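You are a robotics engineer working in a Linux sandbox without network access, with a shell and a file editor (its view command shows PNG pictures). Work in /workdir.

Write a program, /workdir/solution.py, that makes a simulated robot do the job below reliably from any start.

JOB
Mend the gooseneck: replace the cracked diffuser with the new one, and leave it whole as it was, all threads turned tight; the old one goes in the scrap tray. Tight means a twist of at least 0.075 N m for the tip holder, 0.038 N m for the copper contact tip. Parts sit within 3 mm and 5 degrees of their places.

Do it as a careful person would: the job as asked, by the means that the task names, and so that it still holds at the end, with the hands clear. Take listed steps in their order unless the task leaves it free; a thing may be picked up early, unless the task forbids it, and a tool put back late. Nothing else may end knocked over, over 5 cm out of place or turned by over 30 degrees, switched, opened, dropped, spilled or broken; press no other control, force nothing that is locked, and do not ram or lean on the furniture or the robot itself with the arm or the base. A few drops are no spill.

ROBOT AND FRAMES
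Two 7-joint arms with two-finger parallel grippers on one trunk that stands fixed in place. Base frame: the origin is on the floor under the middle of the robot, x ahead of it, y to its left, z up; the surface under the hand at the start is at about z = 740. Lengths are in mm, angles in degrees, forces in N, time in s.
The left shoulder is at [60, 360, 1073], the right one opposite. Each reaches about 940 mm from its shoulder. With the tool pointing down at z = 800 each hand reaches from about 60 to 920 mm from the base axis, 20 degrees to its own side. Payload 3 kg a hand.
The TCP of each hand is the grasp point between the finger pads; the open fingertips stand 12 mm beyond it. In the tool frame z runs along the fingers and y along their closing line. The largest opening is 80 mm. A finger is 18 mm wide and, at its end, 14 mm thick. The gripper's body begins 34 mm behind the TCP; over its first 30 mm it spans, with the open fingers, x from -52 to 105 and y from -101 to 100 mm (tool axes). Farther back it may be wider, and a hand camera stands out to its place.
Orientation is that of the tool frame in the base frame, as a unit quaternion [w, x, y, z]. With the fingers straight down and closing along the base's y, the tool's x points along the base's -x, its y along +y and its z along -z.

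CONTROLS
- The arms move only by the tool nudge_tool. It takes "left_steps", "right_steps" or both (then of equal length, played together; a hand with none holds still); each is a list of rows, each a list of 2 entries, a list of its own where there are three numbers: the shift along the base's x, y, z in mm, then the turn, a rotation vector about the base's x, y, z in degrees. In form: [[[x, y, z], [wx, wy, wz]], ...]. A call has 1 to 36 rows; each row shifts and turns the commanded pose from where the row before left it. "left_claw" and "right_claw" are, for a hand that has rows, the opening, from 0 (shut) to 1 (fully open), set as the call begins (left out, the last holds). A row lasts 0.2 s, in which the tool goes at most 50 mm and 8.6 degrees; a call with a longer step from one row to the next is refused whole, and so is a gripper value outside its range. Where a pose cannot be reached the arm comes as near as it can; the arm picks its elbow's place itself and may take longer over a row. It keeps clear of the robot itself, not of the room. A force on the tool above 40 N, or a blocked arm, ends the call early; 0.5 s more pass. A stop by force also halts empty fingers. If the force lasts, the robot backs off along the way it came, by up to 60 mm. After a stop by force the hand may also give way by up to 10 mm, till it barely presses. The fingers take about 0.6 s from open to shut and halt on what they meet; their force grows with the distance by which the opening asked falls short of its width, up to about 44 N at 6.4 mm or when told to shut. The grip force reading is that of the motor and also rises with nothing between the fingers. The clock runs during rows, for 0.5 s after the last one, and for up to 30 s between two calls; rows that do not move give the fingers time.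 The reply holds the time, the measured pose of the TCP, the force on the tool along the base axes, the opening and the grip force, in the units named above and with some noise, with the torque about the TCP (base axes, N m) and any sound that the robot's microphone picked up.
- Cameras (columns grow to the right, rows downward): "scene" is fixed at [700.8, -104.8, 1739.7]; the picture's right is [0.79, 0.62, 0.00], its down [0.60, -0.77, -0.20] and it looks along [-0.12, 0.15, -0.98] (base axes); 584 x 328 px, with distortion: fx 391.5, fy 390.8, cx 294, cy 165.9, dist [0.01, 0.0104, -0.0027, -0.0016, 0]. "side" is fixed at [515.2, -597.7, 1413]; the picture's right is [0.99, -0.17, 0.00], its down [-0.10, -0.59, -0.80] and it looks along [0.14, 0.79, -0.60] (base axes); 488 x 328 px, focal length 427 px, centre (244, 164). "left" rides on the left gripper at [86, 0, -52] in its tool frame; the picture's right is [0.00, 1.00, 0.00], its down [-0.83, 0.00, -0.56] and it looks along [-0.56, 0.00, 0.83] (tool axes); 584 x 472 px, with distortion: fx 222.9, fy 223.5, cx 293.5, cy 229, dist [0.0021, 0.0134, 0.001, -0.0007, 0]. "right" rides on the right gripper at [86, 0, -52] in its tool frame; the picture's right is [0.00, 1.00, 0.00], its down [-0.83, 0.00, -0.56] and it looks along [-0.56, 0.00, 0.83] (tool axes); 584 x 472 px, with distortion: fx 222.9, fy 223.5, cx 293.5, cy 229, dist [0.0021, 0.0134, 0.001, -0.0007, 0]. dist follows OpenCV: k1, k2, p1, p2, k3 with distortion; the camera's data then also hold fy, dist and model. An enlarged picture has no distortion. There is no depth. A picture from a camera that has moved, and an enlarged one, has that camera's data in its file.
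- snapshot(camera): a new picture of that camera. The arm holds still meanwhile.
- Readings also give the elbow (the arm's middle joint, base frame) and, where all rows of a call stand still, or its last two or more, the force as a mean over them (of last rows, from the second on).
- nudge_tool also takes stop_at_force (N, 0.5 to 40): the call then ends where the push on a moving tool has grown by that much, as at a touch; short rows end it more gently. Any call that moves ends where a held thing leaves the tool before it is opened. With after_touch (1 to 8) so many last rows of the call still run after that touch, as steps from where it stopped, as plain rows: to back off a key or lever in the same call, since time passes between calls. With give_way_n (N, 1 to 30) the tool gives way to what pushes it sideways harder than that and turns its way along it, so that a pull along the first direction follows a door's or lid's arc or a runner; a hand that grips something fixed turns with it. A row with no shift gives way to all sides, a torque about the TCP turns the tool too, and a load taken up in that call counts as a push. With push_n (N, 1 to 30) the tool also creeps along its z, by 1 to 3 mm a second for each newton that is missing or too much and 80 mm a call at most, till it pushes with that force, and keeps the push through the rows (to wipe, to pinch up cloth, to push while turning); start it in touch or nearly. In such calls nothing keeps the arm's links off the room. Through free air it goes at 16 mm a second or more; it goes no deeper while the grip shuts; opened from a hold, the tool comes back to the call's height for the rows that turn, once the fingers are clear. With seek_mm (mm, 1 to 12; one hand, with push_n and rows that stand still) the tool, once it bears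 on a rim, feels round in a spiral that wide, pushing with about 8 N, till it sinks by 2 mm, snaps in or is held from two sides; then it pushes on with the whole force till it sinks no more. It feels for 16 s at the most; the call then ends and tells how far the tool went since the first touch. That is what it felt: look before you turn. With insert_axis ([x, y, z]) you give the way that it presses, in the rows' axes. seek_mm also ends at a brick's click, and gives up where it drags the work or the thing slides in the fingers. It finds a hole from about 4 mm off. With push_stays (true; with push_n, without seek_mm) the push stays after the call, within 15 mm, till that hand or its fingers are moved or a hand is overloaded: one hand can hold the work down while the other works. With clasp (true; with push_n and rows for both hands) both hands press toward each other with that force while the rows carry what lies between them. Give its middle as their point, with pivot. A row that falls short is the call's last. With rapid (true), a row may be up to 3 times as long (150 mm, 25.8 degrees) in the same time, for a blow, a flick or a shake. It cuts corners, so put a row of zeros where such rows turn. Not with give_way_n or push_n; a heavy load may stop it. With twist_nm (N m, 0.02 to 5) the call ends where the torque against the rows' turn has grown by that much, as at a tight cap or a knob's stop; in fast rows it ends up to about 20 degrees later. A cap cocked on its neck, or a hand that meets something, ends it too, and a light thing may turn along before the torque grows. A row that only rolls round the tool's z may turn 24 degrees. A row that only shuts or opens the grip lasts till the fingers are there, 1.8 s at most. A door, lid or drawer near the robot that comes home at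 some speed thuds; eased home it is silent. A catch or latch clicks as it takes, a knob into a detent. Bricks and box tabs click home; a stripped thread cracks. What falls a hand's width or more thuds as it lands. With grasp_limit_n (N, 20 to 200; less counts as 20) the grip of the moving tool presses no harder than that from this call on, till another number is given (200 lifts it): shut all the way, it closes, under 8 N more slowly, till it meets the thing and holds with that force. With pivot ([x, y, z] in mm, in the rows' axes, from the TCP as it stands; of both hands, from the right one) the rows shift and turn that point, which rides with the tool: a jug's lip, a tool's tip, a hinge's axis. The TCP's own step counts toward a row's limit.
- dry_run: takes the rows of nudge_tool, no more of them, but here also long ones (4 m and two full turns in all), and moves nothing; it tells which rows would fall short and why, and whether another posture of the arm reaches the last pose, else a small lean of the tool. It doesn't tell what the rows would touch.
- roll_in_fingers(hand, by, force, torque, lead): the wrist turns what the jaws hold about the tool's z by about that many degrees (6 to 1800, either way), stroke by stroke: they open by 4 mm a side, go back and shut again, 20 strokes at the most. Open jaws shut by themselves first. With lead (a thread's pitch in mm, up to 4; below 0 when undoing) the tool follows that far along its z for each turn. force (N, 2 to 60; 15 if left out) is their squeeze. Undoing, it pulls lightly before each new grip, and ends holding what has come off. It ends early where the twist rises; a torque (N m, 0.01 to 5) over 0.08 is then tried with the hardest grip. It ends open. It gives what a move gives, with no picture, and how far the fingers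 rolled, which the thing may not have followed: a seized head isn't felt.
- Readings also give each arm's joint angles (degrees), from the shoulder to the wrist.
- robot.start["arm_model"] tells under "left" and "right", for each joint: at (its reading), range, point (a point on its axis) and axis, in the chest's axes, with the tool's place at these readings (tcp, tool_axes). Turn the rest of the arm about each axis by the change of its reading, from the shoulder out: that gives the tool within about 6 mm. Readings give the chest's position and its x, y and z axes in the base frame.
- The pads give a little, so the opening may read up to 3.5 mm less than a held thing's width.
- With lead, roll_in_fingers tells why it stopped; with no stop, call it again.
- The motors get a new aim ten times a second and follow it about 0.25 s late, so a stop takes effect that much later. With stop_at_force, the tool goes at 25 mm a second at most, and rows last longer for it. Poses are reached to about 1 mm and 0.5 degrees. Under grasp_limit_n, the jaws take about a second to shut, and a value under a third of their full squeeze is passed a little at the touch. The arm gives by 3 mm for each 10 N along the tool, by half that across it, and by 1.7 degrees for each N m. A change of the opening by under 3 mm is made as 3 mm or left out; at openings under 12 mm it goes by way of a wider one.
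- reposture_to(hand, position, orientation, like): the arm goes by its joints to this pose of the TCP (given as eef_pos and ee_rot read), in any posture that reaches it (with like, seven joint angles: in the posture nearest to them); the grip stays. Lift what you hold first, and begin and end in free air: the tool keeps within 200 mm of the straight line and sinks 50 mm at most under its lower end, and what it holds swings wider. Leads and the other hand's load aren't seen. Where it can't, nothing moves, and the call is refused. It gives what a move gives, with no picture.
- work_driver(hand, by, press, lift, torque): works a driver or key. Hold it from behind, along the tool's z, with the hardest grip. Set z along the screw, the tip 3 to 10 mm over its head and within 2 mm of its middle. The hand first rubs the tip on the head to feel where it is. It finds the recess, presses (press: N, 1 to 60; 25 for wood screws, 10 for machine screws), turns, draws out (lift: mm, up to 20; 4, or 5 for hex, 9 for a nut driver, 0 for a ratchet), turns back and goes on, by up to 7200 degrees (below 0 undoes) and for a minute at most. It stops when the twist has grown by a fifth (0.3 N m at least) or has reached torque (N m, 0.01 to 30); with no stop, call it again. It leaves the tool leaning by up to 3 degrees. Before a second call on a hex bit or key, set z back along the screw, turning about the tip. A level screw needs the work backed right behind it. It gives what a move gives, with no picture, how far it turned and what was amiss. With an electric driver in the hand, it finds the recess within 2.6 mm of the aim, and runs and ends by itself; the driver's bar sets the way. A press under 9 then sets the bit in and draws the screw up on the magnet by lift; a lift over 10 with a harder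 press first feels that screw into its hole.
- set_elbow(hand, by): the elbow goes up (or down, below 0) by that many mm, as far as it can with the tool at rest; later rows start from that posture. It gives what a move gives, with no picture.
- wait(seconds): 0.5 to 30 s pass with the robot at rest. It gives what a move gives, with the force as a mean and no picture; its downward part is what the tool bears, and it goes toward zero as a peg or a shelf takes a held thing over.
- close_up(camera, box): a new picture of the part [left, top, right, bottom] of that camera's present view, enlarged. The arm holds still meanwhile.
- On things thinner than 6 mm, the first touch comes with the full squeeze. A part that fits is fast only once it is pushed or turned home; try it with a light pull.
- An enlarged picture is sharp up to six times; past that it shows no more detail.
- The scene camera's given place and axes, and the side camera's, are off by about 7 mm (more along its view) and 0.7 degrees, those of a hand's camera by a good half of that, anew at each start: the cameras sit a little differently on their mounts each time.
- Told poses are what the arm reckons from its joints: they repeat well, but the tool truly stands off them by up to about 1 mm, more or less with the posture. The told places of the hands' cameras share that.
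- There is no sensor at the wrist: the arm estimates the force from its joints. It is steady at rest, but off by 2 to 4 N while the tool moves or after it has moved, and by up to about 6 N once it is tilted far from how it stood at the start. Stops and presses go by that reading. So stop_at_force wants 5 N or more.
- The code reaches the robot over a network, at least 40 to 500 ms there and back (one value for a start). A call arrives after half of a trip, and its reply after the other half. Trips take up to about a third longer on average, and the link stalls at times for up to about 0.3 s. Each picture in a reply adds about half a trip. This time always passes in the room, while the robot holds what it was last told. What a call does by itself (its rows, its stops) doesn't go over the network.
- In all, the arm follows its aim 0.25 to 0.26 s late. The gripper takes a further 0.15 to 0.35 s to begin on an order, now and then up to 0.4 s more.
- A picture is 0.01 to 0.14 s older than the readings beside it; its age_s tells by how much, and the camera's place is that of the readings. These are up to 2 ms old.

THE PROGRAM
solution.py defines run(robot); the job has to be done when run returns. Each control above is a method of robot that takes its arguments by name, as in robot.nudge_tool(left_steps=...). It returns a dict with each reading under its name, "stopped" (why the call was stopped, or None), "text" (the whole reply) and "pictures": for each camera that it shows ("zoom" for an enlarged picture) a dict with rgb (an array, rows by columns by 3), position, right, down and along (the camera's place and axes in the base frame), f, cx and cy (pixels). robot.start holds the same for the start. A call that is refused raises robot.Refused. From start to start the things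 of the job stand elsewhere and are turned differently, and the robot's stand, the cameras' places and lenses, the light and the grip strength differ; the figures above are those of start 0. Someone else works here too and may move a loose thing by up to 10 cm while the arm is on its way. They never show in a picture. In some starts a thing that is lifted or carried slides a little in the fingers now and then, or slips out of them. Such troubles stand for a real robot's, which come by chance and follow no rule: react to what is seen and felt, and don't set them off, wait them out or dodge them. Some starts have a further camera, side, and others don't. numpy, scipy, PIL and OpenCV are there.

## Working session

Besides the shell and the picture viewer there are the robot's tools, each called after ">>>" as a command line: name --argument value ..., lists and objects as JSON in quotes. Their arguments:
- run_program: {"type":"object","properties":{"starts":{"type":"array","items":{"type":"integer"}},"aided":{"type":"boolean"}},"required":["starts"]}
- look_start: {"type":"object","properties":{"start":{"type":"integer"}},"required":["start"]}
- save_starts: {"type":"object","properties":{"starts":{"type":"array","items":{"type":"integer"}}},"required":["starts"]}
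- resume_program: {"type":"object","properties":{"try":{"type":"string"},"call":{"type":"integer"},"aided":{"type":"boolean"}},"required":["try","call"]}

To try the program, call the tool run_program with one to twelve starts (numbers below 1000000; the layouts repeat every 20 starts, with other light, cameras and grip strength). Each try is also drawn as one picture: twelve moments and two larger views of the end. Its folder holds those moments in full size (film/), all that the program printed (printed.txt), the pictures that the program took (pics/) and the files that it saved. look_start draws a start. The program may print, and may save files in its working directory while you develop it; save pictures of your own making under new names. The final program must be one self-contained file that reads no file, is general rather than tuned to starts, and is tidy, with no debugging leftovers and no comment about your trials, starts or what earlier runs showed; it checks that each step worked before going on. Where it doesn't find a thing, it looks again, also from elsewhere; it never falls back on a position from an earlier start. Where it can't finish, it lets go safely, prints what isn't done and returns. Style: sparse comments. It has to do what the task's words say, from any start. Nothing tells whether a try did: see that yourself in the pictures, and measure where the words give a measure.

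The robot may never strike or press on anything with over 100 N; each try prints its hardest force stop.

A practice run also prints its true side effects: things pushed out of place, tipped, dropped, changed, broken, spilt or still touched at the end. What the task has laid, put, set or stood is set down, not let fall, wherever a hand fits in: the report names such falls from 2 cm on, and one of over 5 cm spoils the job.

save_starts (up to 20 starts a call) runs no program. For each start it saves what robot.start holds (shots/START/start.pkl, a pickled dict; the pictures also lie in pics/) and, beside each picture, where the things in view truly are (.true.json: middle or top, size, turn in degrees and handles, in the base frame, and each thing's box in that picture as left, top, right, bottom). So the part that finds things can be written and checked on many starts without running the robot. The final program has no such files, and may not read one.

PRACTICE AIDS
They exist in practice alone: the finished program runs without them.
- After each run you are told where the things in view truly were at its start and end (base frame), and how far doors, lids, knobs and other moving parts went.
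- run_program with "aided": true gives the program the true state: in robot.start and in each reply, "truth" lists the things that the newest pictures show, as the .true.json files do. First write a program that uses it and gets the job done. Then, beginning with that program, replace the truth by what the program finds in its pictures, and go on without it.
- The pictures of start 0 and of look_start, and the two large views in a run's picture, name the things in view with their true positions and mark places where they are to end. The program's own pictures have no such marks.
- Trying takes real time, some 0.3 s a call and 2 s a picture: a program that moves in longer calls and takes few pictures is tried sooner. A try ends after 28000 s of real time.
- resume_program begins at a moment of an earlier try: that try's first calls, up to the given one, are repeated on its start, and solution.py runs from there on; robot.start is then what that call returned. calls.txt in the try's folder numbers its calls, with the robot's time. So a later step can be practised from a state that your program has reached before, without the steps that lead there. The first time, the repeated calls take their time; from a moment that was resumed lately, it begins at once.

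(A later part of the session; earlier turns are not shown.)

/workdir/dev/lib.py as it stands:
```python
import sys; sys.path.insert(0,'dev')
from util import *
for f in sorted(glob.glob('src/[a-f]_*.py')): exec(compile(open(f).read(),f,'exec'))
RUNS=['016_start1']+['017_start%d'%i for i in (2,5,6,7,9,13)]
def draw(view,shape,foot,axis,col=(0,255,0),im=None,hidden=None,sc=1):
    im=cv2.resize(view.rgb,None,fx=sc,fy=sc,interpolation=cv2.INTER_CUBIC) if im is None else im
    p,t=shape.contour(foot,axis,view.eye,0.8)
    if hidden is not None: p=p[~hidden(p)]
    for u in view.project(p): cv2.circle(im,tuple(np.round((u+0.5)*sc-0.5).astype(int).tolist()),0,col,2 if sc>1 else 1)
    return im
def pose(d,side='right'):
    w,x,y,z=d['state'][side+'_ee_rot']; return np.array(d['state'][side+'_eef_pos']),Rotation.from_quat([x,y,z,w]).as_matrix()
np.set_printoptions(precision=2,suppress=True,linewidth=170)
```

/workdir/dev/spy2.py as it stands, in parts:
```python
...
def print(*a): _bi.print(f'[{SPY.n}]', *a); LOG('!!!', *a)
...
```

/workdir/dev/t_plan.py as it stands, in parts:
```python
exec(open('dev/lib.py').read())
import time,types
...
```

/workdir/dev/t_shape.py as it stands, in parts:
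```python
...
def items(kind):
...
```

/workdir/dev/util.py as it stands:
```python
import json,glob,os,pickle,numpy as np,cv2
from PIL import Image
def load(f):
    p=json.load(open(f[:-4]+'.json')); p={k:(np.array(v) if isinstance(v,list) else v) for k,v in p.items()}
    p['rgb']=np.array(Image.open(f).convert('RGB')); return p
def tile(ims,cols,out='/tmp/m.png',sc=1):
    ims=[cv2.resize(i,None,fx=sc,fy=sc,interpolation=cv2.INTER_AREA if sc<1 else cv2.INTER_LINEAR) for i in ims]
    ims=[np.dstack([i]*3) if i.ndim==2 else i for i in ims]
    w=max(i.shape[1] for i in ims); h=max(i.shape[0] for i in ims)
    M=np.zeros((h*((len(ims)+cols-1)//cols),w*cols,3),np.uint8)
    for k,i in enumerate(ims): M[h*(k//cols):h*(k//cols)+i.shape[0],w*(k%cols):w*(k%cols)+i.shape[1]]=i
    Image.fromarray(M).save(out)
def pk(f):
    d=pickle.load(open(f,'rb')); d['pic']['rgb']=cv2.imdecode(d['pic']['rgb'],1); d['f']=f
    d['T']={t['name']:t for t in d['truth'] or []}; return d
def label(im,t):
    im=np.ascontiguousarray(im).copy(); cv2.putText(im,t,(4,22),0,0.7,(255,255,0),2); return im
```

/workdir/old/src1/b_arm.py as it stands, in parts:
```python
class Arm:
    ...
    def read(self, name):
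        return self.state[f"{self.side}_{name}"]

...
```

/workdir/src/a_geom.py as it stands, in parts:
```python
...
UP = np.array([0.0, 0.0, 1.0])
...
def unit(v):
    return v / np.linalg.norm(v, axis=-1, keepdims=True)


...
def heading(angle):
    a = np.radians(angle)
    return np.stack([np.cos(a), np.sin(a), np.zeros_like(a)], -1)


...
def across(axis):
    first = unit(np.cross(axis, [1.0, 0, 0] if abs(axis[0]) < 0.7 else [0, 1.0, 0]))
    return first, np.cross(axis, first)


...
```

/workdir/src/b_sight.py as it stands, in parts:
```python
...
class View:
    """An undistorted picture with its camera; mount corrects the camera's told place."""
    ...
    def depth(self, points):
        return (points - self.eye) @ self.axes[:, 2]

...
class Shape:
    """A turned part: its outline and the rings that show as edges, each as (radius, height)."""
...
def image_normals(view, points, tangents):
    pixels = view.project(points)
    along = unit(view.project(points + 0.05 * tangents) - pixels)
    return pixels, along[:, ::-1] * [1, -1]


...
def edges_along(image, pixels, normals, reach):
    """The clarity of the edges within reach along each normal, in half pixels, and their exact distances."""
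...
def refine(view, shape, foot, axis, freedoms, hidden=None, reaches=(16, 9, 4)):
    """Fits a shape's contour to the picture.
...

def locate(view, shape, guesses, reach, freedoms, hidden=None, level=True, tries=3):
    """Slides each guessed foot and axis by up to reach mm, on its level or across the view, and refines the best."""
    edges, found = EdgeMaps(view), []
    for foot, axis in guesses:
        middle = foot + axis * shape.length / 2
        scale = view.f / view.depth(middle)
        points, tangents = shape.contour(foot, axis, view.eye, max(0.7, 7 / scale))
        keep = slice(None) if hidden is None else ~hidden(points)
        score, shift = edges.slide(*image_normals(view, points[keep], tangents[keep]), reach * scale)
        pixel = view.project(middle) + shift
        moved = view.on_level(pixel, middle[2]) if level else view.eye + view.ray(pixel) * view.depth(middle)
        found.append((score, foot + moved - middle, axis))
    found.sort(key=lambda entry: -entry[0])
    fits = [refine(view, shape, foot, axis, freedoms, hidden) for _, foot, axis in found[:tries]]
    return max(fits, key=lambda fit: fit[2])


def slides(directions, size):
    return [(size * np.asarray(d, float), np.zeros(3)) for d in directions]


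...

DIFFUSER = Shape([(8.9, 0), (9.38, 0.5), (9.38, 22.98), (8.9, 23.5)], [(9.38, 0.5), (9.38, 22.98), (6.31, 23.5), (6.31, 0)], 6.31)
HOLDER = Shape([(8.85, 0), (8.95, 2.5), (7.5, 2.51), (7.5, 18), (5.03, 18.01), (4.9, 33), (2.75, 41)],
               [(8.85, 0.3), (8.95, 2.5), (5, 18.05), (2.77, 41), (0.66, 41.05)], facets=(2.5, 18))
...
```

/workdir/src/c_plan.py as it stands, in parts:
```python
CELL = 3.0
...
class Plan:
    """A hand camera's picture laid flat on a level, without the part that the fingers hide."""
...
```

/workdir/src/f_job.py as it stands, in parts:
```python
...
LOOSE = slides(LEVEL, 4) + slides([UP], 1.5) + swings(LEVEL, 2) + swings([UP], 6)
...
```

View /tmp/m.png

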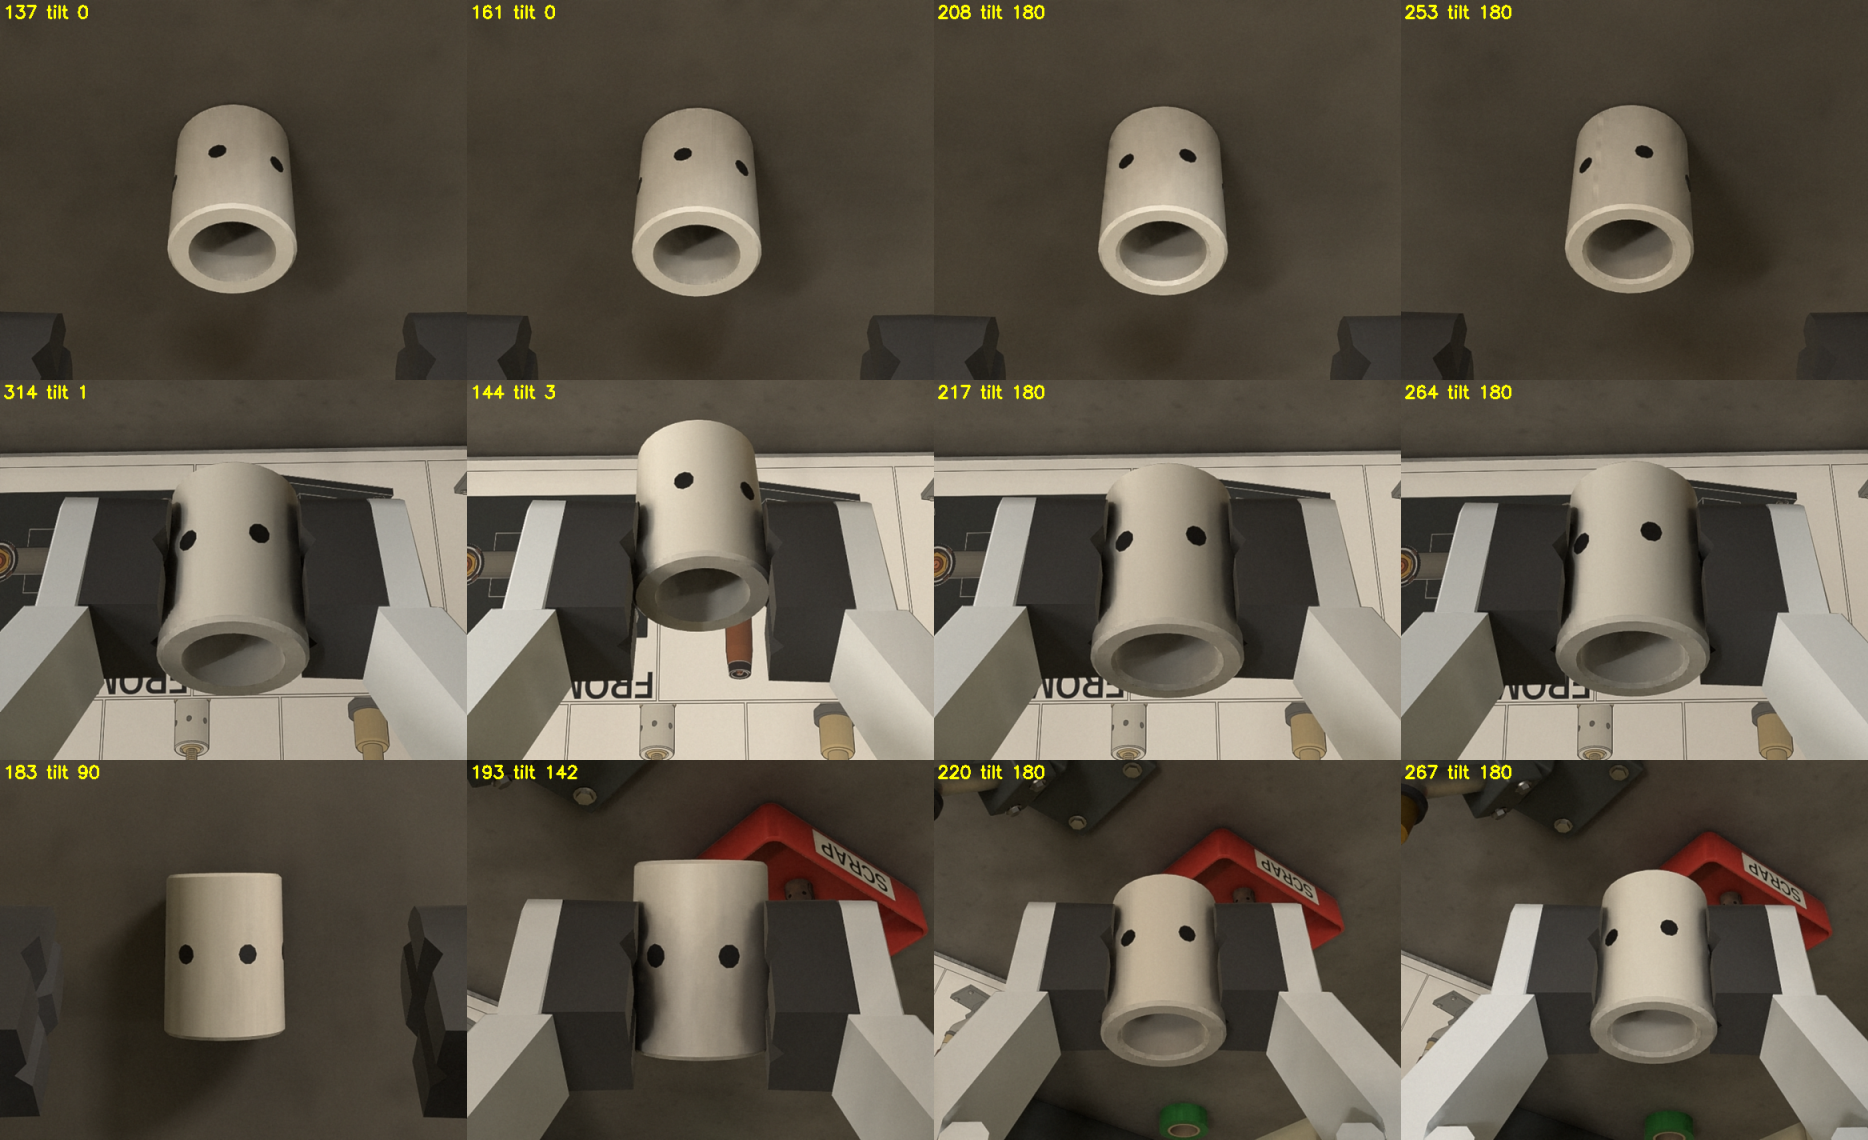

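```bash
cd /workdir && grep -E "^  (22[1-4]|23[12]|23[79]) " runs/020_start2/log.txt | cut -c1-420; python - <<'E'
import pickle,numpy as np
s=pickle.load(open('shots/2/start.pkl','rb'))
m=s['arm_model']['right']
for k,v in m.items(): print(k,v)
E
sed -n 222,226p runs/020_start2/calls.txt | cut -c1-300
cat > /tmp/a.py <<'E'
exec(open('dev/lib.py').read())
for n in (137,208,253,282,314,217,264):
    d=pk(f'runs/020_start2/d/{n:03d}_zoom.pk'); v=View(d['pic']); sh,(foot,axis,share),v.eye,v.axes=d['fits'][0]
    S=Shape(DIFFUSER.outline,DIFFUSER.rings[:2],6.31)
    if n in(217,264):
        p,R=pose(d); foot=p+R@np.array([0,0,16.]); axis=UP
    foot,axis,share=locate(v,S,[(foot,axis)],3,LOOSE)
    image=cv2.GaussianBlur(v.rgb.astype(np.float32),(0,0),0.9)
    a,b=across(axis); ang=np.arange(0,360,6.); H=heading(ang)@np.array([a,b,axis]); T=heading(ang+90)@np.array([a,b,axis])
    print(n,round(share,2),foot,axis)
    for h in (23.5,22.7):
        row=[]
        for r in np.arange(5.8,7.8,0.15):
            px,nn=image_normals(v,foot+r*H+h*axis,T); c,g=edges_along(image,px,nn,3)
            row.append((c*np.exp(-0.5*(g/1.0)**2)).max(1).mean())
        print('  ',h,np.array(row))
print(np.arange(5.8,7.8,0.15))
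E
python /tmp/a.py
```

```text
  221 dry every row is in reach
  222 t451 nudg r  [498.1, -23.5, 1005.9] y39.9 p36.1 F[-1.6, 1.5, -0.6] w17.0 g40 
  223 t453 nudg r  [497.1, -23.7, 777.8] y39.8 p36.0 F[-0.9, 0.2, 0.5] w17.0 g40 
  224 t454 nudg r force=6.0 [497.3, -24.6, 777.7] y39.8 p36.0 F[-0.9, 0.4, 0.7] w17.0 g40 right hand out of reach, approached as far as the arm can: row 1 (row 1: joint 6 at its end (1 is at the shoulder); short by 4.0 mm and 0.0 degrees)
  231 t465 nudg r  [498.3, -23.4, 777.6] y39.9 p36.2 F[-1.2, 1.1, -1.4] w17.0 g40 
  232 t466 nudg r force=6.0 [498.8, -23.4, 777.1] y39.7 p35.6 F[-1.2, 0.6, -1.3] w17.0 g40 right hand out of reach, approached as far as the arm can: row 1 (row 1: joint 6 at its end (1 is at the shoulder); short by 3.0 mm and 0.0 degrees)
  237 dry every row is in reach
  239 t478 nudg r  [497.8, -23.2, 776.8] y39.9 p35.9 F[-2.1, 0.1, 0.6] w17.0 g40 
at [5.59, -20.44, 4.36, 128.37, 1.59, 72.0, 9.13]
range [[-164.0, 164.0], [-99.0, 99.0], [-164.0, 164.0], [6.0, 174.0], [-164.0, 164.0], [-33.0, 179.0], [-209.0, 119.0]]
point [[60.0, -360.0, 0.0], [60.0, -360.0, 0.0], [-49.8, -370.7, 296.1], [26.3, -357.0, 324.8], [411.6, -292.4, 284.7], [411.6, -292.4, 284.7], [498.5, -278.4, 177.7]]
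axis [[0.0, 0.0, 1.0], [-0.0974, 0.9952, 0.0], [-0.3475, -0.034, 0.9371], [-0.168, 0.9854, -0.0265], [0.939, 0.1517, -0.3087], [-0.1596, 0.9872, -0.0002], [0.0002, -0.0002, -1.0]]
slides [False, False, False, False, False, False, False]
tcp [498.5, -278.4, 77.7]
tool_axes [[-1.0, -0.0009, -0.0002], [-0.0009, 1.0, -0.0002], [0.0002, -0.0002, -1.0]]
222 450.7 s nudge_tool
223 453.1 s nudge_tool
224 454.0 s nudge_tool
225 456.9 s nudge_tool
226 459.1 s nudge_tool
137 0.95 [484.39 -34.47 740.6 ] [ 0. -0.  1.]
   23.5 [0.11 0.07 0.29 0.79 0.73 0.23 0.04 0.03 0.03 0.03 0.03 0.03 0.03 0.03]
   22.7 [0.22 0.18 0.14 0.14 0.15 0.13 0.14 0.16 0.19 0.19 0.15 0.08 0.04 0.04]
208 0.95 [485.39 -32.7  740.4 ] [0.01 0.   1.  ]
   23.5 [0.38 0.41 0.35 0.23 0.18 0.27 0.54 0.71 0.41 0.11 0.03 0.02 0.02 0.03]
   22.7 [0.16 0.27 0.36 0.39 0.37 0.41 0.39 0.25 0.13 0.09 0.1  0.13 0.17 0.22]
253 0.95 [507.86 -15.16 740.19] [ 0.01 -0.    1.  ]
   23.5 [0.42 0.38 0.29 0.19 0.15 0.24 0.53 0.67 0.37 0.1  0.04 0.04 0.04 0.04]
   22.7 [0.16 0.28 0.36 0.38 0.39 0.42 0.37 0.22 0.12 0.09 0.1  0.15 0.17 0.19]
282 0.95 [484.34 -35.05 740.15] [ 0.01 -0.    1.  ]
   23.5 [0.41 0.41 0.31 0.21 0.17 0.29 0.58 0.68 0.39 0.1  0.03 0.03 0.03 0.04]
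   22.7 [0.18 0.29 0.37 0.42 0.4  0.41 0.37 0.23 0.13 0.1  0.1  0.15 0.2  0.22]
314 0.69 [660.53 -59.45 988.6 ] [ 0.02 -0.01  1.  ]
   23.5 [0.11 0.22 0.4  0.39 0.26 0.17 0.19 0.21 0.25 0.25 0.2  0.14 0.09 0.07]
   22.7 [0.13 0.13 0.11 0.11 0.12 0.11 0.1  0.09 0.11 0.17 0.23 0.27 0.24 0.2 ]
217 0.72 [658.43 -60.02 989.93] [ 0.01 -0.    1.  ]
   23.5 [0.22 0.21 0.17 0.13 0.11 0.21 0.56 0.85 0.46 0.13 0.08 0.09 0.08 0.07]
   22.7 [0.21 0.2  0.19 0.16 0.18 0.23 0.26 0.24 0.19 0.16 0.2  0.27 0.27 0.23]
264 0.66 [657.67 -59.19 989.07] [ 0. -0.  1.]
   23.5 [0.24 0.24 0.24 0.17 0.13 0.17 0.47 0.81 0.52 0.2  0.09 0.07 0.08 0.08]
   22.7 [0.2  0.19 0.18 0.15 0.17 0.22 0.27 0.3  0.24 0.18 0.19 0.27 0.29 0.24]
[5.8  5.95 6.1  6.25 6.4  6.55 6.7  6.85 7.   7.15 7.3  7.45 7.6  7.75]
```

```bash
cd /workdir && grep -E "HELD|OFFER|CAL|roll|SURVEY|heard" runs/020_start6/log.txt | cut -c1-190; cat > /tmp/a.py <<'E'
exec(open('dev/lib.py').read())
for f in sorted(glob.glob('runs/020_start*/d/*_left.pk')+glob.glob('runs/020_start*/d/*_right.pk')+glob.glob('runs/017_start*/d/*_left.pk')):
    d=pk(f); v=View(d['pic']); P=Plan(v,770)
    labels, count = ndimage.label(ndimage.binary_closing(P.red, iterations=3))
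    areas = np.bincount(labels.ravel(), minlength=count + 2)[1:] * CELL ** 2
    if areas.max()<3000: continue
    (x, y), (a, b), angle = cv2.minAreaRect(P.points[labels == areas.argmax() + 1][:, :2].astype(np.float32))
    t=[t for n,t in d['T'].items() if 'tray' in n]
    print(f[5:],v.eye.round(0),areas.max(),np.round([x,y,max(a,b),min(a,b),angle]),t and t[0].get('centre'))
E
python /tmp/a.py
```

```text
      SURVEY [ 659.21 -160.76    0.  ] [676.5 112.5   0. ] (array([ 949.5, -156. ,    0. ]), np.float64(0.0))
      CAL right [ 659.27 -160.5     0.  ] [-1.06 -0.79  1.65  0.39  0.25  0.18] floor 741.20
      CAL left [ 661.04 -159.95    0.  ] [-3.62 -0.14  8.41  0.35  0.43 -0.91] floor 741.20
  42 t74 nudg r  [658.7, -160.2, 915.5] y0.1 p-0.2 F[-0.1, 0.7, 0.0] w25.7 g40 heard: pop
      HELD nozzle True [-1.06  0.67 58.9 ] lean -0.4 foot-post [-148.79 -148.91  207.01]  TRUE [511.0, -310.0, 990.0] tilt 1
  62 t170 roll r by=-1800.0 lead=-1.0 force=25.0 [659.3, -160.1, 897.9] y-120.3 p0.5 F[0.6, 0.1, 0.3] w23.8 g0 fingers rolled: -950.0
  63 t215 roll r by=-1800.0 lead=-1.0 force=25.0 [658.9, -160.8, 904.4] y-119.9 p0.1 F[-0.8, -0.7, -0.5] w13.8 g24 fingers rolled: -540.0 | stopped: it has come off its thread and is still h
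      HELD tip holder True [-0.83 -0.53 15.59] lean -0.2 foot-post [  25.47 -173.77  249.21]  TRUE [685.0, -334.0, 999.0] tilt 1
      HELD cracked diffuser True [-0.44  0.63 16.28] lean 0.2 foot-post [ 16.23 271.88 248.42]  TRUE [676.0, 112.0, 1000.0] tilt 0
      HELD new diffuser True [-1.02  0.02 15.57] lean 0.1 foot-post [  2.04   0.15 250.04]  TRUE [661.0, -160.0, 1002.0] tilt 0
      HELD new diffuser True [-1.34 -0.2  16.27] lean 0.2 foot-post [ -0.63   0.41 155.33]  TRUE [659.0, -160.0, 907.0] tilt 0
      HELD new diffuser True [-0.7  -0.45 15.69] lean 0.2 foot-post [ -0.26  -0.45 142.71]  TRUE [659.0, -160.0, 895.0] tilt 0
      OFFER new diffuser 114.71041244031858
      HELD tip holder True [-0.54  0.45 15.18] lean 0.3 foot-post [  0.73  -0.5  250.22]  TRUE [662.0, -160.0, 1000.0] tilt 1
      HELD tip holder True [-0.41  0.46 15.11] lean 0.4 foot-post [ -0.51   1.   155.79]  TRUE [660.0, -159.0, 905.0] tilt 1
      HELD tip holder True [-0.62  0.45 15.17] lean 0.5 foot-post [ -1.15   0.21 148.93]  TRUE [659.0, -160.0, 898.0] tilt 1
      OFFER tip holder 142.72675508684029
  163 t435 roll r by=1800.0 lead=1.0 force=25.0 orque=0.16 [659.4, -160.4, 897.4] y-110.4 p-0.6 F[-1.0, -0.2, 0.6] w22.7 g0 fingers rolled: 1010.0
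  164 t471 roll r by=1800.0 lead=1.0 force=25.0 orque=0.16 [659.2, -160.2, 896.5] y-31.2 p0.6 F[-0.9, -0.8, -0.9] w23.0 g0 fingers rolled: 312.0 | stopped: the twist at the wrist rose to the
  172 t494 roll r by=720.0 lead=1.0 force=45.0 orque=0.07 [658.8, -160.2, 912.8] y-8.4 p0.1 F[0.3, -0.4, -0.7] w15.9 g0 fingers rolled: 9.0 | stopped: the twist at the wrist rose to the torq
      HELD nozzle True [ 0.55 -0.41 57.75] lean 0.7 foot-post [ -0.45   0.52 207.05]  TRUE [660.0, -159.0, 990.0] tilt 1
      HELD nozzle True [ 0.86 -0.03 58.1 ] lean 0.8 foot-post [ -0.33   0.1  189.6 ]  TRUE [659.0, -160.0, 972.0] tilt 0
      HELD nozzle True [ 0.85 -0.1  57.84] lean 0.9 foot-post [  0.56  -0.07 144.76]  TRUE [661.0, -160.0, 927.0] tilt 0
      OFFER nozzle 101.85839116479724
  206 t543 nudg r force=24.0 [660.0, -160.4, 895.5] y0.1 p0.9 F[-6.3, -2.9, 20.5] w25.7 g40 heard: snap
017_start13/d/004_survey_left.pk [ 393.  431. 1181.] 14661.0 [664. 214. 141. 111.  90.] None
017_start2/d/004_survey_left.pk [ 395.  430. 1182.] 14490.0 [666. 214. 141. 108.  90.] None
017_start5/d/004_survey_left.pk [ 393.  430. 1182.] 14841.0 [675. 312. 138. 114.  90.] None
017_start6/d/004_survey_left.pk [ 395.  430. 1182.] 15534.0 [675. 114. 150. 108.   0.] None
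017_start7/d/004_survey_left.pk [ 393.  429. 1182.] 14724.0 [664. 212. 141. 111.  90.] None
017_start9/d/004_survey_left.pk [ 394.  428. 1182.] 13851.0 [669. 206. 141. 108.  90.] None
020_start2/d/003_right.pk [ 514. -216. 1182.] 15750.0 [672. 198. 156. 102.  90.] None
020_start2/d/004_left.pk [ 515.  216. 1182.] 13617.0 [672. 210. 138. 102.   0.] None
020_start2/d/074_right.pk [ 600. -250. 1058.] 8604.0 [676. 174. 132.  99.  90.] None
020_start2/d/094_left.pk [ 586.  210. 1057.] 13698.0 [673. 211. 135.  99.  90.] None
020_start2/d/174_right.pk [ 399. -101. 1153.] 11556.0 [668. 195. 150. 111.  90.] None
020_start2/d/295_right.pk [ 401. -100. 1152.] 11853.0 [668. 195. 150. 111.  90.] None
020_start6/d/003_right.pk [ 513. -215. 1183.] 14886.0 [675. 100. 153. 102.   0.] None
020_start6/d/004_left.pk [ 514.  215. 1182.] 14346.0 [676. 112. 141. 105.  90.] None
020_start6/d/046_right.pk [ 424. -325. 1058.] 10647.0 [654.  94. 165.  84.   0.] None
020_start6/d/090_left.pk [ 591.  112. 1057.] 14742.0 [678. 112. 141. 102.  90.] None
```

```bash
cd /workdir && cp -r src old/src2 && python - <<'E'
import re
p='src/b_sight.py'; s=open(p).read()
s=s.replace('''def locate(view, shape, guesses, reach, freedoms, hidden=None, level=True, tries=3):''','''def locate(view, shape, guesses, reach, freedoms, hidden=None, level=True, tries=3, possible=None):''')
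s=s.replace('''    found.sort(key=lambda entry: -entry[0])
''','''    found.sort(key=lambda entry: -entry[0] + (possible is not None and not possible(*entry[1:])))
''')
s=s.replace('''def slides(directions''','''def tell_ends(view, foot, axis, likely, freedoms, hidden=None):
    """A diffuser's foot has a chamfer in its bore. Where that doesn't show, the likely axis holds."""
    poses = (foot, axis), (foot + axis * DIFFUSER.length, -axis)
    fits = [refine(view, DIFFUSER, *pose, freedoms, hidden, reaches=(5, 3)) for pose in poses]
    return max(fits, key=lambda fit: fit[2] + 0.02 * np.sign(fit[1] @ likely))


def slides(directions''')
s=s.replace('''DIFFUSER = Shape([(8.9, 0), (9.38, 0.5), (9.38, 22.98), (8.9, 23.5)], [(9.38, 0.5), (9.38, 22.98), (6.31, 23.5), (6.31, 0)], 6.31)''',
'''DIFFUSER = Shape([(8.9, 0), (9.38, 0.5), (9.38, 22.98), (8.9, 23.5)],
                 [(9.38, 0.5), (9.38, 22.98), (6.31, 23.5), (6.31, 0.5), (6.83, 0)], bore=6.31)''')
open(p,'w').write(s)
E
cat > /tmp/a.py <<'E'
exec(open('dev/lib.py').read())
for f in sorted(glob.glob('runs/020_start*/d/*_zoom.pk')):
    d=pk(f)
    if not d['fits'] or d['fits'][0][0]!='DIFFUSER': continue
    v=View(d['pic']); sh,(foot,axis,share),v.eye,v.axes=d['fits'][0]
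    if share<0.55: continue
    poses = (foot, axis), (foot + axis * DIFFUSER.length, -axis)
    fits = [refine(v, DIFFUSER, *pose, LOOSE, None, reaches=(5, 3)) for pose in poses]
    t=min([t for n,t in d['T'].items() if 'diff' in n],key=lambda t:np.linalg.norm(t['centre']-foot))
    print(f[9:-8],'px/mm %.1f'%(v.f/v.depth(foot)),axis,'%.2f | %.2f %.2f  %+.2f'%(share,fits[0][2],fits[1][2],fits[0][2]-fits[1][2]),t['name'][:4],t['tilt'],t['centre'][2])
E
python /tmp/a.py
```

```text
start2/d/006 px/mm 2.5 [ 0.01 -0.    1.  ] 0.93 | 0.93 0.86  +0.07 new  0 752.0
start2/d/086 px/mm 5.7 [ 0. -0.  1.] 0.88 | 0.87 0.74  +0.14 crac 0 867.0
start2/d/095 px/mm 8.3 [ 0. -0.  1.] 0.83 | 0.83 0.63  +0.20 crac 0 1001.0
start2/d/103 px/mm 4.1 [ 0. -0.  1.] 0.90 | 0.91 0.77  +0.14 crac 0 756.0
start2/d/106 px/mm 4.1 [ 0. -0.  1.] 0.91 | 0.91 0.77  +0.14 new  0 752.0
start2/d/108 px/mm 4.1 [ 0.01 -0.    1.  ] 0.90 | 0.90 0.78  +0.13 new  0 752.0
start2/d/112 px/mm 7.4 [-0.  0.  1.] 0.93 | 0.93 0.69  +0.24 new  0 752.0
start2/d/124 px/mm 8.3 [-0.19 -0.16  0.97] 0.85 | 0.85 0.62  +0.23 new  15 1001.0
start2/d/132 px/mm 3.9 [-0.01 -0.01  1.  ] 0.88 | 0.89 0.80  +0.08 new  0 752.0
start2/d/134 px/mm 4.1 [ 0. -0.  1.] 0.93 | 0.93 0.80  +0.14 new  0 752.0
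start2/d/137 px/mm 7.4 [0.01 0.   1.  ] 0.93 | 0.93 0.68  +0.26 new  0 752.0
start2/d/144 px/mm 7.8 [0.01 0.04 1.  ] 0.81 | 0.78 0.61  +0.18 new  3 992.0
start2/d/147 px/mm 8.4 [-0.03  0.04  1.  ] 0.79 | 0.77 0.59  +0.18 new  3 992.0
start2/d/154 px/mm 4.2 [ 0.   -0.01  1.  ] 0.91 | 0.92 0.78  +0.14 new  0 752.0
start2/d/156 px/mm 4.1 [ 0. -0.  1.] 0.93 | 0.94 0.79  +0.14 new  0 752.0
start2/d/158 px/mm 4.1 [ 0. -0.  1.] 0.93 | 0.93 0.80  +0.14 new  0 752.0
start2/d/161 px/mm 7.4 [ 0. -0.  1.] 0.94 | 0.94 0.68  +0.26 new  0 752.0
start2/d/175 px/mm 3.4 [-0.31  0.95 -0.02] 0.88 | 0.86 0.89  -0.03 new  90 749.0
start2/d/177 px/mm 4.2 [-0.3   0.95 -0.02] 0.88 | 0.87 0.88  -0.01 new  90 749.0
start2/d/179 px/mm 4.2 [-0.3   0.95 -0.02] 0.85 | 0.83 0.84  -0.01 new  90 749.0
start2/d/183 px/mm 7.6 [-0.31  0.95 -0.01] 0.86 | 0.86 0.86  +0.00 new  90 749.0
start2/d/193 px/mm 9.0 [0.46 0.39 0.8 ] 0.86 | 0.65 0.65  +0.00 new  142 996.0
start2/d/203 px/mm 4.1 [-0.   -0.01  1.  ] 0.94 | 0.94 0.88  +0.06 new  180 752.0
start2/d/205 px/mm 4.1 [-0.   -0.01  1.  ] 0.94 | 0.95 0.88  +0.07 new  180 752.0
start2/d/208 px/mm 7.4 [ 0. -0.  1.] 0.83 | 0.83 0.91  -0.08 new  180 752.0
start2/d/217 px/mm 8.8 [-0.   -0.01  1.  ] 0.60 | 0.43 0.45  -0.01 new  180 1001.0
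start2/d/246 px/mm 3.9 [-0.   -0.01  1.  ] 0.93 | 0.93 0.88  +0.05 new  180 752.0
start2/d/248 px/mm 4.1 [-0.   -0.01  1.  ] 0.93 | 0.93 0.87  +0.06 new  180 752.0
start2/d/250 px/mm 4.1 [-0.   -0.01  1.  ] 0.92 | 0.93 0.86  +0.06 new  180 752.0
start2/d/253 px/mm 7.3 [ 0. -0.  1.] 0.81 | 0.81 0.90  -0.09 new  180 752.0
start2/d/264 px/mm 8.9 [-0.01 -0.01  1.  ] 0.58 | 0.45 0.51  -0.06 new  180 1001.0Traceback (most recent call last):
  File "/tmp/a.py", line 9, in <module>
    t=min([t for n,t in d['T'].items() if 'diff' in n],key=lambda t:np.linalg.norm(t['centre']-foot))
ValueError: min() iterable argument is empty
```

```bash
cd /workdir && python - <<'E'
p='src/b_sight.py'; s=open(p).read()
a=s.index('def tell_ends'); b=s.index('def slides(directions')
s=s[:a]+s[b:]
s=s.rstrip('\n')+'''
BORE_RIMS = [Shape([(radius, -0.1), (radius, 0)], [(radius, 0)]) for radius in (6.31, 6.83)]


def tell_ends(view, foot, axis, likely):
    """Turns a diffuser's fit the right way round: its foot has a chamfer in the bore. In doubt the likely axis holds."""
    middle = foot + axis * DIFFUSER.length / 2
    ray = unit(view.eye - middle)
    out = axis * np.sign(axis @ ray)
    face = middle + out * DIFFUSER.length / 2
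    if out @ ray > 0.4 and view.f / view.depth(face) > 5.5:
        plain, chamfered = (refine(view, rim, face, out, slides(across(ray), 0.3), reaches=(5, 3))[2] for rim in BORE_RIMS)
        if abs(plain - chamfered) > 0.15:
            likely = out if plain > chamfered else -out
    return (foot, axis) if axis @ likely >= 0 else (foot + axis * DIFFUSER.length, -axis)
'''
open(p,'w').write(s)
E
cat > /tmp/a.py <<'E'
exec(open('dev/lib.py').read())
for f in sorted(glob.glob('runs/020_start*/d/*_zoom.pk')):
    d=pk(f)
    if not d['fits'] or d['fits'][0][0]!='DIFFUSER': continue
    view=View(d['pic']); sh,(foot,axis,share),view.eye,view.axes=d['fits'][0]
    if share<0.55: continue
    middle = foot + axis * DIFFUSER.length / 2
    ray = unit(view.eye - middle)
    out = axis * np.sign(axis @ ray)
    face = middle + out * DIFFUSER.length / 2
    if view.f/view.depth(face)<5: continue
    r=[refine(view, rim, face, out, slides(across(ray), 0.3), reaches=(5, 3))[2] for rim in BORE_RIMS]
    t=[t for n,t in d['T'].items() if 'diff' in n]
    t=t and min(t,key=lambda t:np.linalg.norm(t['centre']-foot))
    print(f[9:-8],'px/mm %.1f cos %.2f'%(view.f/view.depth(face),out@ray),'%.2f | %.2f %.2f  %+.2f'%(share,r[0],r[1],r[0]-r[1]),t and (t['name'][:4],t['tilt'],t['centre'][2]))
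E
python /tmp/a.py
```

```text
start2/d/086 px/mm 6.6 cos 0.74 0.88 | 0.90 0.49  +0.41 ('crac', 0, 867.0)
start2/d/095 px/mm 10.2 cos 0.57 0.83 | 0.86 0.44  +0.42 ('crac', 0, 1001.0)
start2/d/112 px/mm 8.8 cos 0.84 0.93 | 0.93 0.35  +0.58 ('new ', 0, 752.0)
start2/d/124 px/mm 10.4 cos 0.73 0.85 | 0.79 0.34  +0.45 ('new ', 15, 1001.0)
start2/d/137 px/mm 8.6 cos 0.72 0.93 | 0.90 0.35  +0.55 ('new ', 0, 752.0)
start2/d/144 px/mm 9.4 cos 0.59 0.81 | 0.87 0.44  +0.43 ('new ', 3, 992.0)
start2/d/147 px/mm 10.2 cos 0.59 0.79 | 0.77 0.37  +0.41 ('new ', 3, 992.0)
start2/d/161 px/mm 8.6 cos 0.72 0.94 | 0.90 0.35  +0.55 ('new ', 0, 752.0)
start2/d/183 px/mm 7.6 cos 0.06 0.86 | 0.96 0.98  -0.01 ('new ', 90, 749.0)
start2/d/193 px/mm 9.0 cos 0.04 0.86 | 0.80 0.79  +0.02 ('new ', 142, 996.0)
start2/d/208 px/mm 8.6 cos 0.72 0.83 | 0.96 0.80  +0.16 ('new ', 180, 752.0)
start2/d/217 px/mm 10.9 cos 0.55 0.60 | 0.80 0.42  +0.38 ('new ', 180, 1001.0)
start2/d/253 px/mm 8.6 cos 0.72 0.81 | 0.92 0.75  +0.17 ('new ', 180, 752.0)
start2/d/264 px/mm 11.1 cos 0.56 0.58 | 0.83 0.37  +0.45 ('new ', 180, 1001.0)
start2/d/282 px/mm 8.5 cos 0.72 0.82 | 0.96 0.78  +0.18 []
start2/d/303 px/mm 8.6 cos 0.72 0.94 | 0.91 0.36  +0.55 ('new ', 0, 752.0)
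start2/d/314 px/mm 10.2 cos 0.54 0.74 | 0.86 0.37  +0.49 ('new ', 1, 1001.0)
start2/d/316 px/mm 10.2 cos 0.54 0.79 | 0.85 0.33  +0.52 ('new ', 0, 908.0)
start2/d/322 px/mm 10.2 cos 0.54 0.78 | 0.84 0.32  +0.52 ('new ', 0, 894.0)
start2/d/328 px/mm 6.7 cos 0.72 0.89 | 0.89 0.49  +0.40 ('new ', 0, 867.0)
start6/d/080 px/mm 6.6 cos 0.71 0.91 | 0.90 0.54  +0.36 ('crac', 0, 867.0)
start6/d/091 px/mm 10.3 cos 0.51 0.86 | 0.83 0.45  +0.38 ('crac', 0, 1000.0)
start6/d/107 px/mm 8.6 cos 0.72 0.95 | 0.98 0.35  +0.62 ('new ', 0, 752.0)
start6/d/118 px/mm 10.3 cos 0.52 0.77 | 0.82 0.32  +0.49 ('new ', 0, 1002.0)
start6/d/120 px/mm 10.3 cos 0.52 0.78 | 0.82 0.33  +0.49 ('new ', 0, 907.0)
start6/d/126 px/mm 10.3 cos 0.52 0.77 | 0.82 0.33  +0.49 ('new ', 0, 895.0)
start6/d/134 px/mm 6.7 cos 0.72 0.91 | 0.89 0.45  +0.44 ('new ', 0, 867.0)
```

```bash
cd /workdir && python - <<'E'
p='src/b_sight.py'; s=open(p).read()
a=s.index('BORE_RIMS')
s=s[:a]+'''BORE, CHAMFER = (Shape([(radius, -0.1), (radius, 0)], [(radius, 0)]) for radius in (6.31, 6.83))


def tell_ends(view, foot, axis, likely):
    """Turns a diffuser's fit the right way round: its foot has a chamfer in the bore. In doubt the likely axis holds."""
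    middle = foot + axis * DIFFUSER.length / 2
    ray = unit(view.eye - middle)
    out = axis * np.sign(axis @ ray)
    face = middle + out * DIFFUSER.length / 2
    if out @ ray > 0.4 and view.f / view.depth(face) > 7:
        face, _, bore = refine(view, BORE, face, out, slides(across(ray), 0.3) + slides([ray], 1), reaches=(6, 3))
        chamfer = refine(view, CHAMFER, face + 0.5 * out, out, slides(across(ray), 0.02), reaches=(3,))[2]
        if bore > 0.7 and abs(chamfer - 0.35) > 0.1:
            likely = out if chamfer < 0.35 else -out
    return (foot, axis) if axis @ likely >= 0 else (foot + axis * DIFFUSER.length, -axis)
'''
open(p,'w').write(s)
s=open('/tmp/a.py').read()
s=s.replace("    r=[refine(view, rim, face, out, slides(across(ray), 0.3), reaches=(5, 3))[2] for rim in BORE_RIMS]\n",'''    face, _, bore = refine(view, BORE, face, out, slides(across(ray), 0.3) + slides([ray], 1), reaches=(6, 3))
    chamfer = refine(view, CHAMFER, face + 0.5 * out, out, slides(across(ray), 0.02), reaches=(3,))[2]
    r=[bore,chamfer]
''')
open('/tmp/a.py','w').write(s)
E
python /tmp/a.py
```

```text
start2/d/086 px/mm 6.6 cos 0.74 0.88 | 0.90 0.40  +0.51 ('crac', 0, 867.0)
start2/d/095 px/mm 10.2 cos 0.57 0.83 | 0.86 0.37  +0.49 ('crac', 0, 1001.0)
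start2/d/112 px/mm 8.8 cos 0.84 0.93 | 0.93 0.18  +0.75 ('new ', 0, 752.0)
start2/d/124 px/mm 10.4 cos 0.73 0.85 | 0.79 0.32  +0.47 ('new ', 15, 1001.0)
start2/d/137 px/mm 8.6 cos 0.72 0.93 | 0.90 0.31  +0.59 ('new ', 0, 752.0)
start2/d/144 px/mm 9.4 cos 0.59 0.81 | 0.87 0.37  +0.50 ('new ', 3, 992.0)
start2/d/147 px/mm 10.2 cos 0.59 0.79 | 0.78 0.34  +0.44 ('new ', 3, 992.0)
start2/d/161 px/mm 8.6 cos 0.72 0.94 | 0.90 0.31  +0.59 ('new ', 0, 752.0)
start2/d/183 px/mm 7.6 cos 0.06 0.86 | 0.97 0.10  +0.86 ('new ', 90, 749.0)
start2/d/193 px/mm 9.0 cos 0.04 0.86 | 0.80 0.28  +0.52 ('new ', 142, 996.0)
start2/d/208 px/mm 8.6 cos 0.72 0.83 | 0.97 0.78  +0.19 ('new ', 180, 752.0)
start2/d/217 px/mm 11.0 cos 0.55 0.60 | 0.82 0.45  +0.37 ('new ', 180, 1001.0)
start2/d/253 px/mm 8.6 cos 0.72 0.81 | 0.93 0.74  +0.19 ('new ', 180, 752.0)
start2/d/264 px/mm 11.1 cos 0.56 0.58 | 0.84 0.41  +0.43 ('new ', 180, 1001.0)
start2/d/282 px/mm 8.6 cos 0.72 0.82 | 0.96 0.77  +0.19 []
start2/d/303 px/mm 8.6 cos 0.72 0.94 | 0.91 0.31  +0.60 ('new ', 0, 752.0)
start2/d/314 px/mm 10.2 cos 0.54 0.74 | 0.86 0.28  +0.58 ('new ', 1, 1001.0)
start2/d/316 px/mm 10.2 cos 0.54 0.79 | 0.85 0.26  +0.59 ('new ', 0, 908.0)
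start2/d/322 px/mm 10.2 cos 0.54 0.78 | 0.84 0.25  +0.58 ('new ', 0, 894.0)
start2/d/328 px/mm 6.6 cos 0.72 0.89 | 0.90 0.40  +0.50 ('new ', 0, 867.0)
start6/d/080 px/mm 6.6 cos 0.71 0.91 | 0.90 0.46  +0.44 ('crac', 0, 867.0)
start6/d/091 px/mm 10.3 cos 0.51 0.86 | 0.83 0.34  +0.49 ('crac', 0, 1000.0)
start6/d/107 px/mm 8.6 cos 0.72 0.95 | 0.98 0.29  +0.69 ('new ', 0, 752.0)
start6/d/118 px/mm 10.3 cos 0.52 0.77 | 0.82 0.24  +0.58 ('new ', 0, 1002.0)
start6/d/120 px/mm 10.3 cos 0.52 0.78 | 0.82 0.24  +0.57 ('new ', 0, 907.0)
start6/d/126 px/mm 10.4 cos 0.52 0.77 | 0.82 0.24  +0.57 ('new ', 0, 895.0)
start6/d/134 px/mm 6.6 cos 0.72 0.91 | 0.90 0.38  +0.52 ('new ', 0, 867.0)
```

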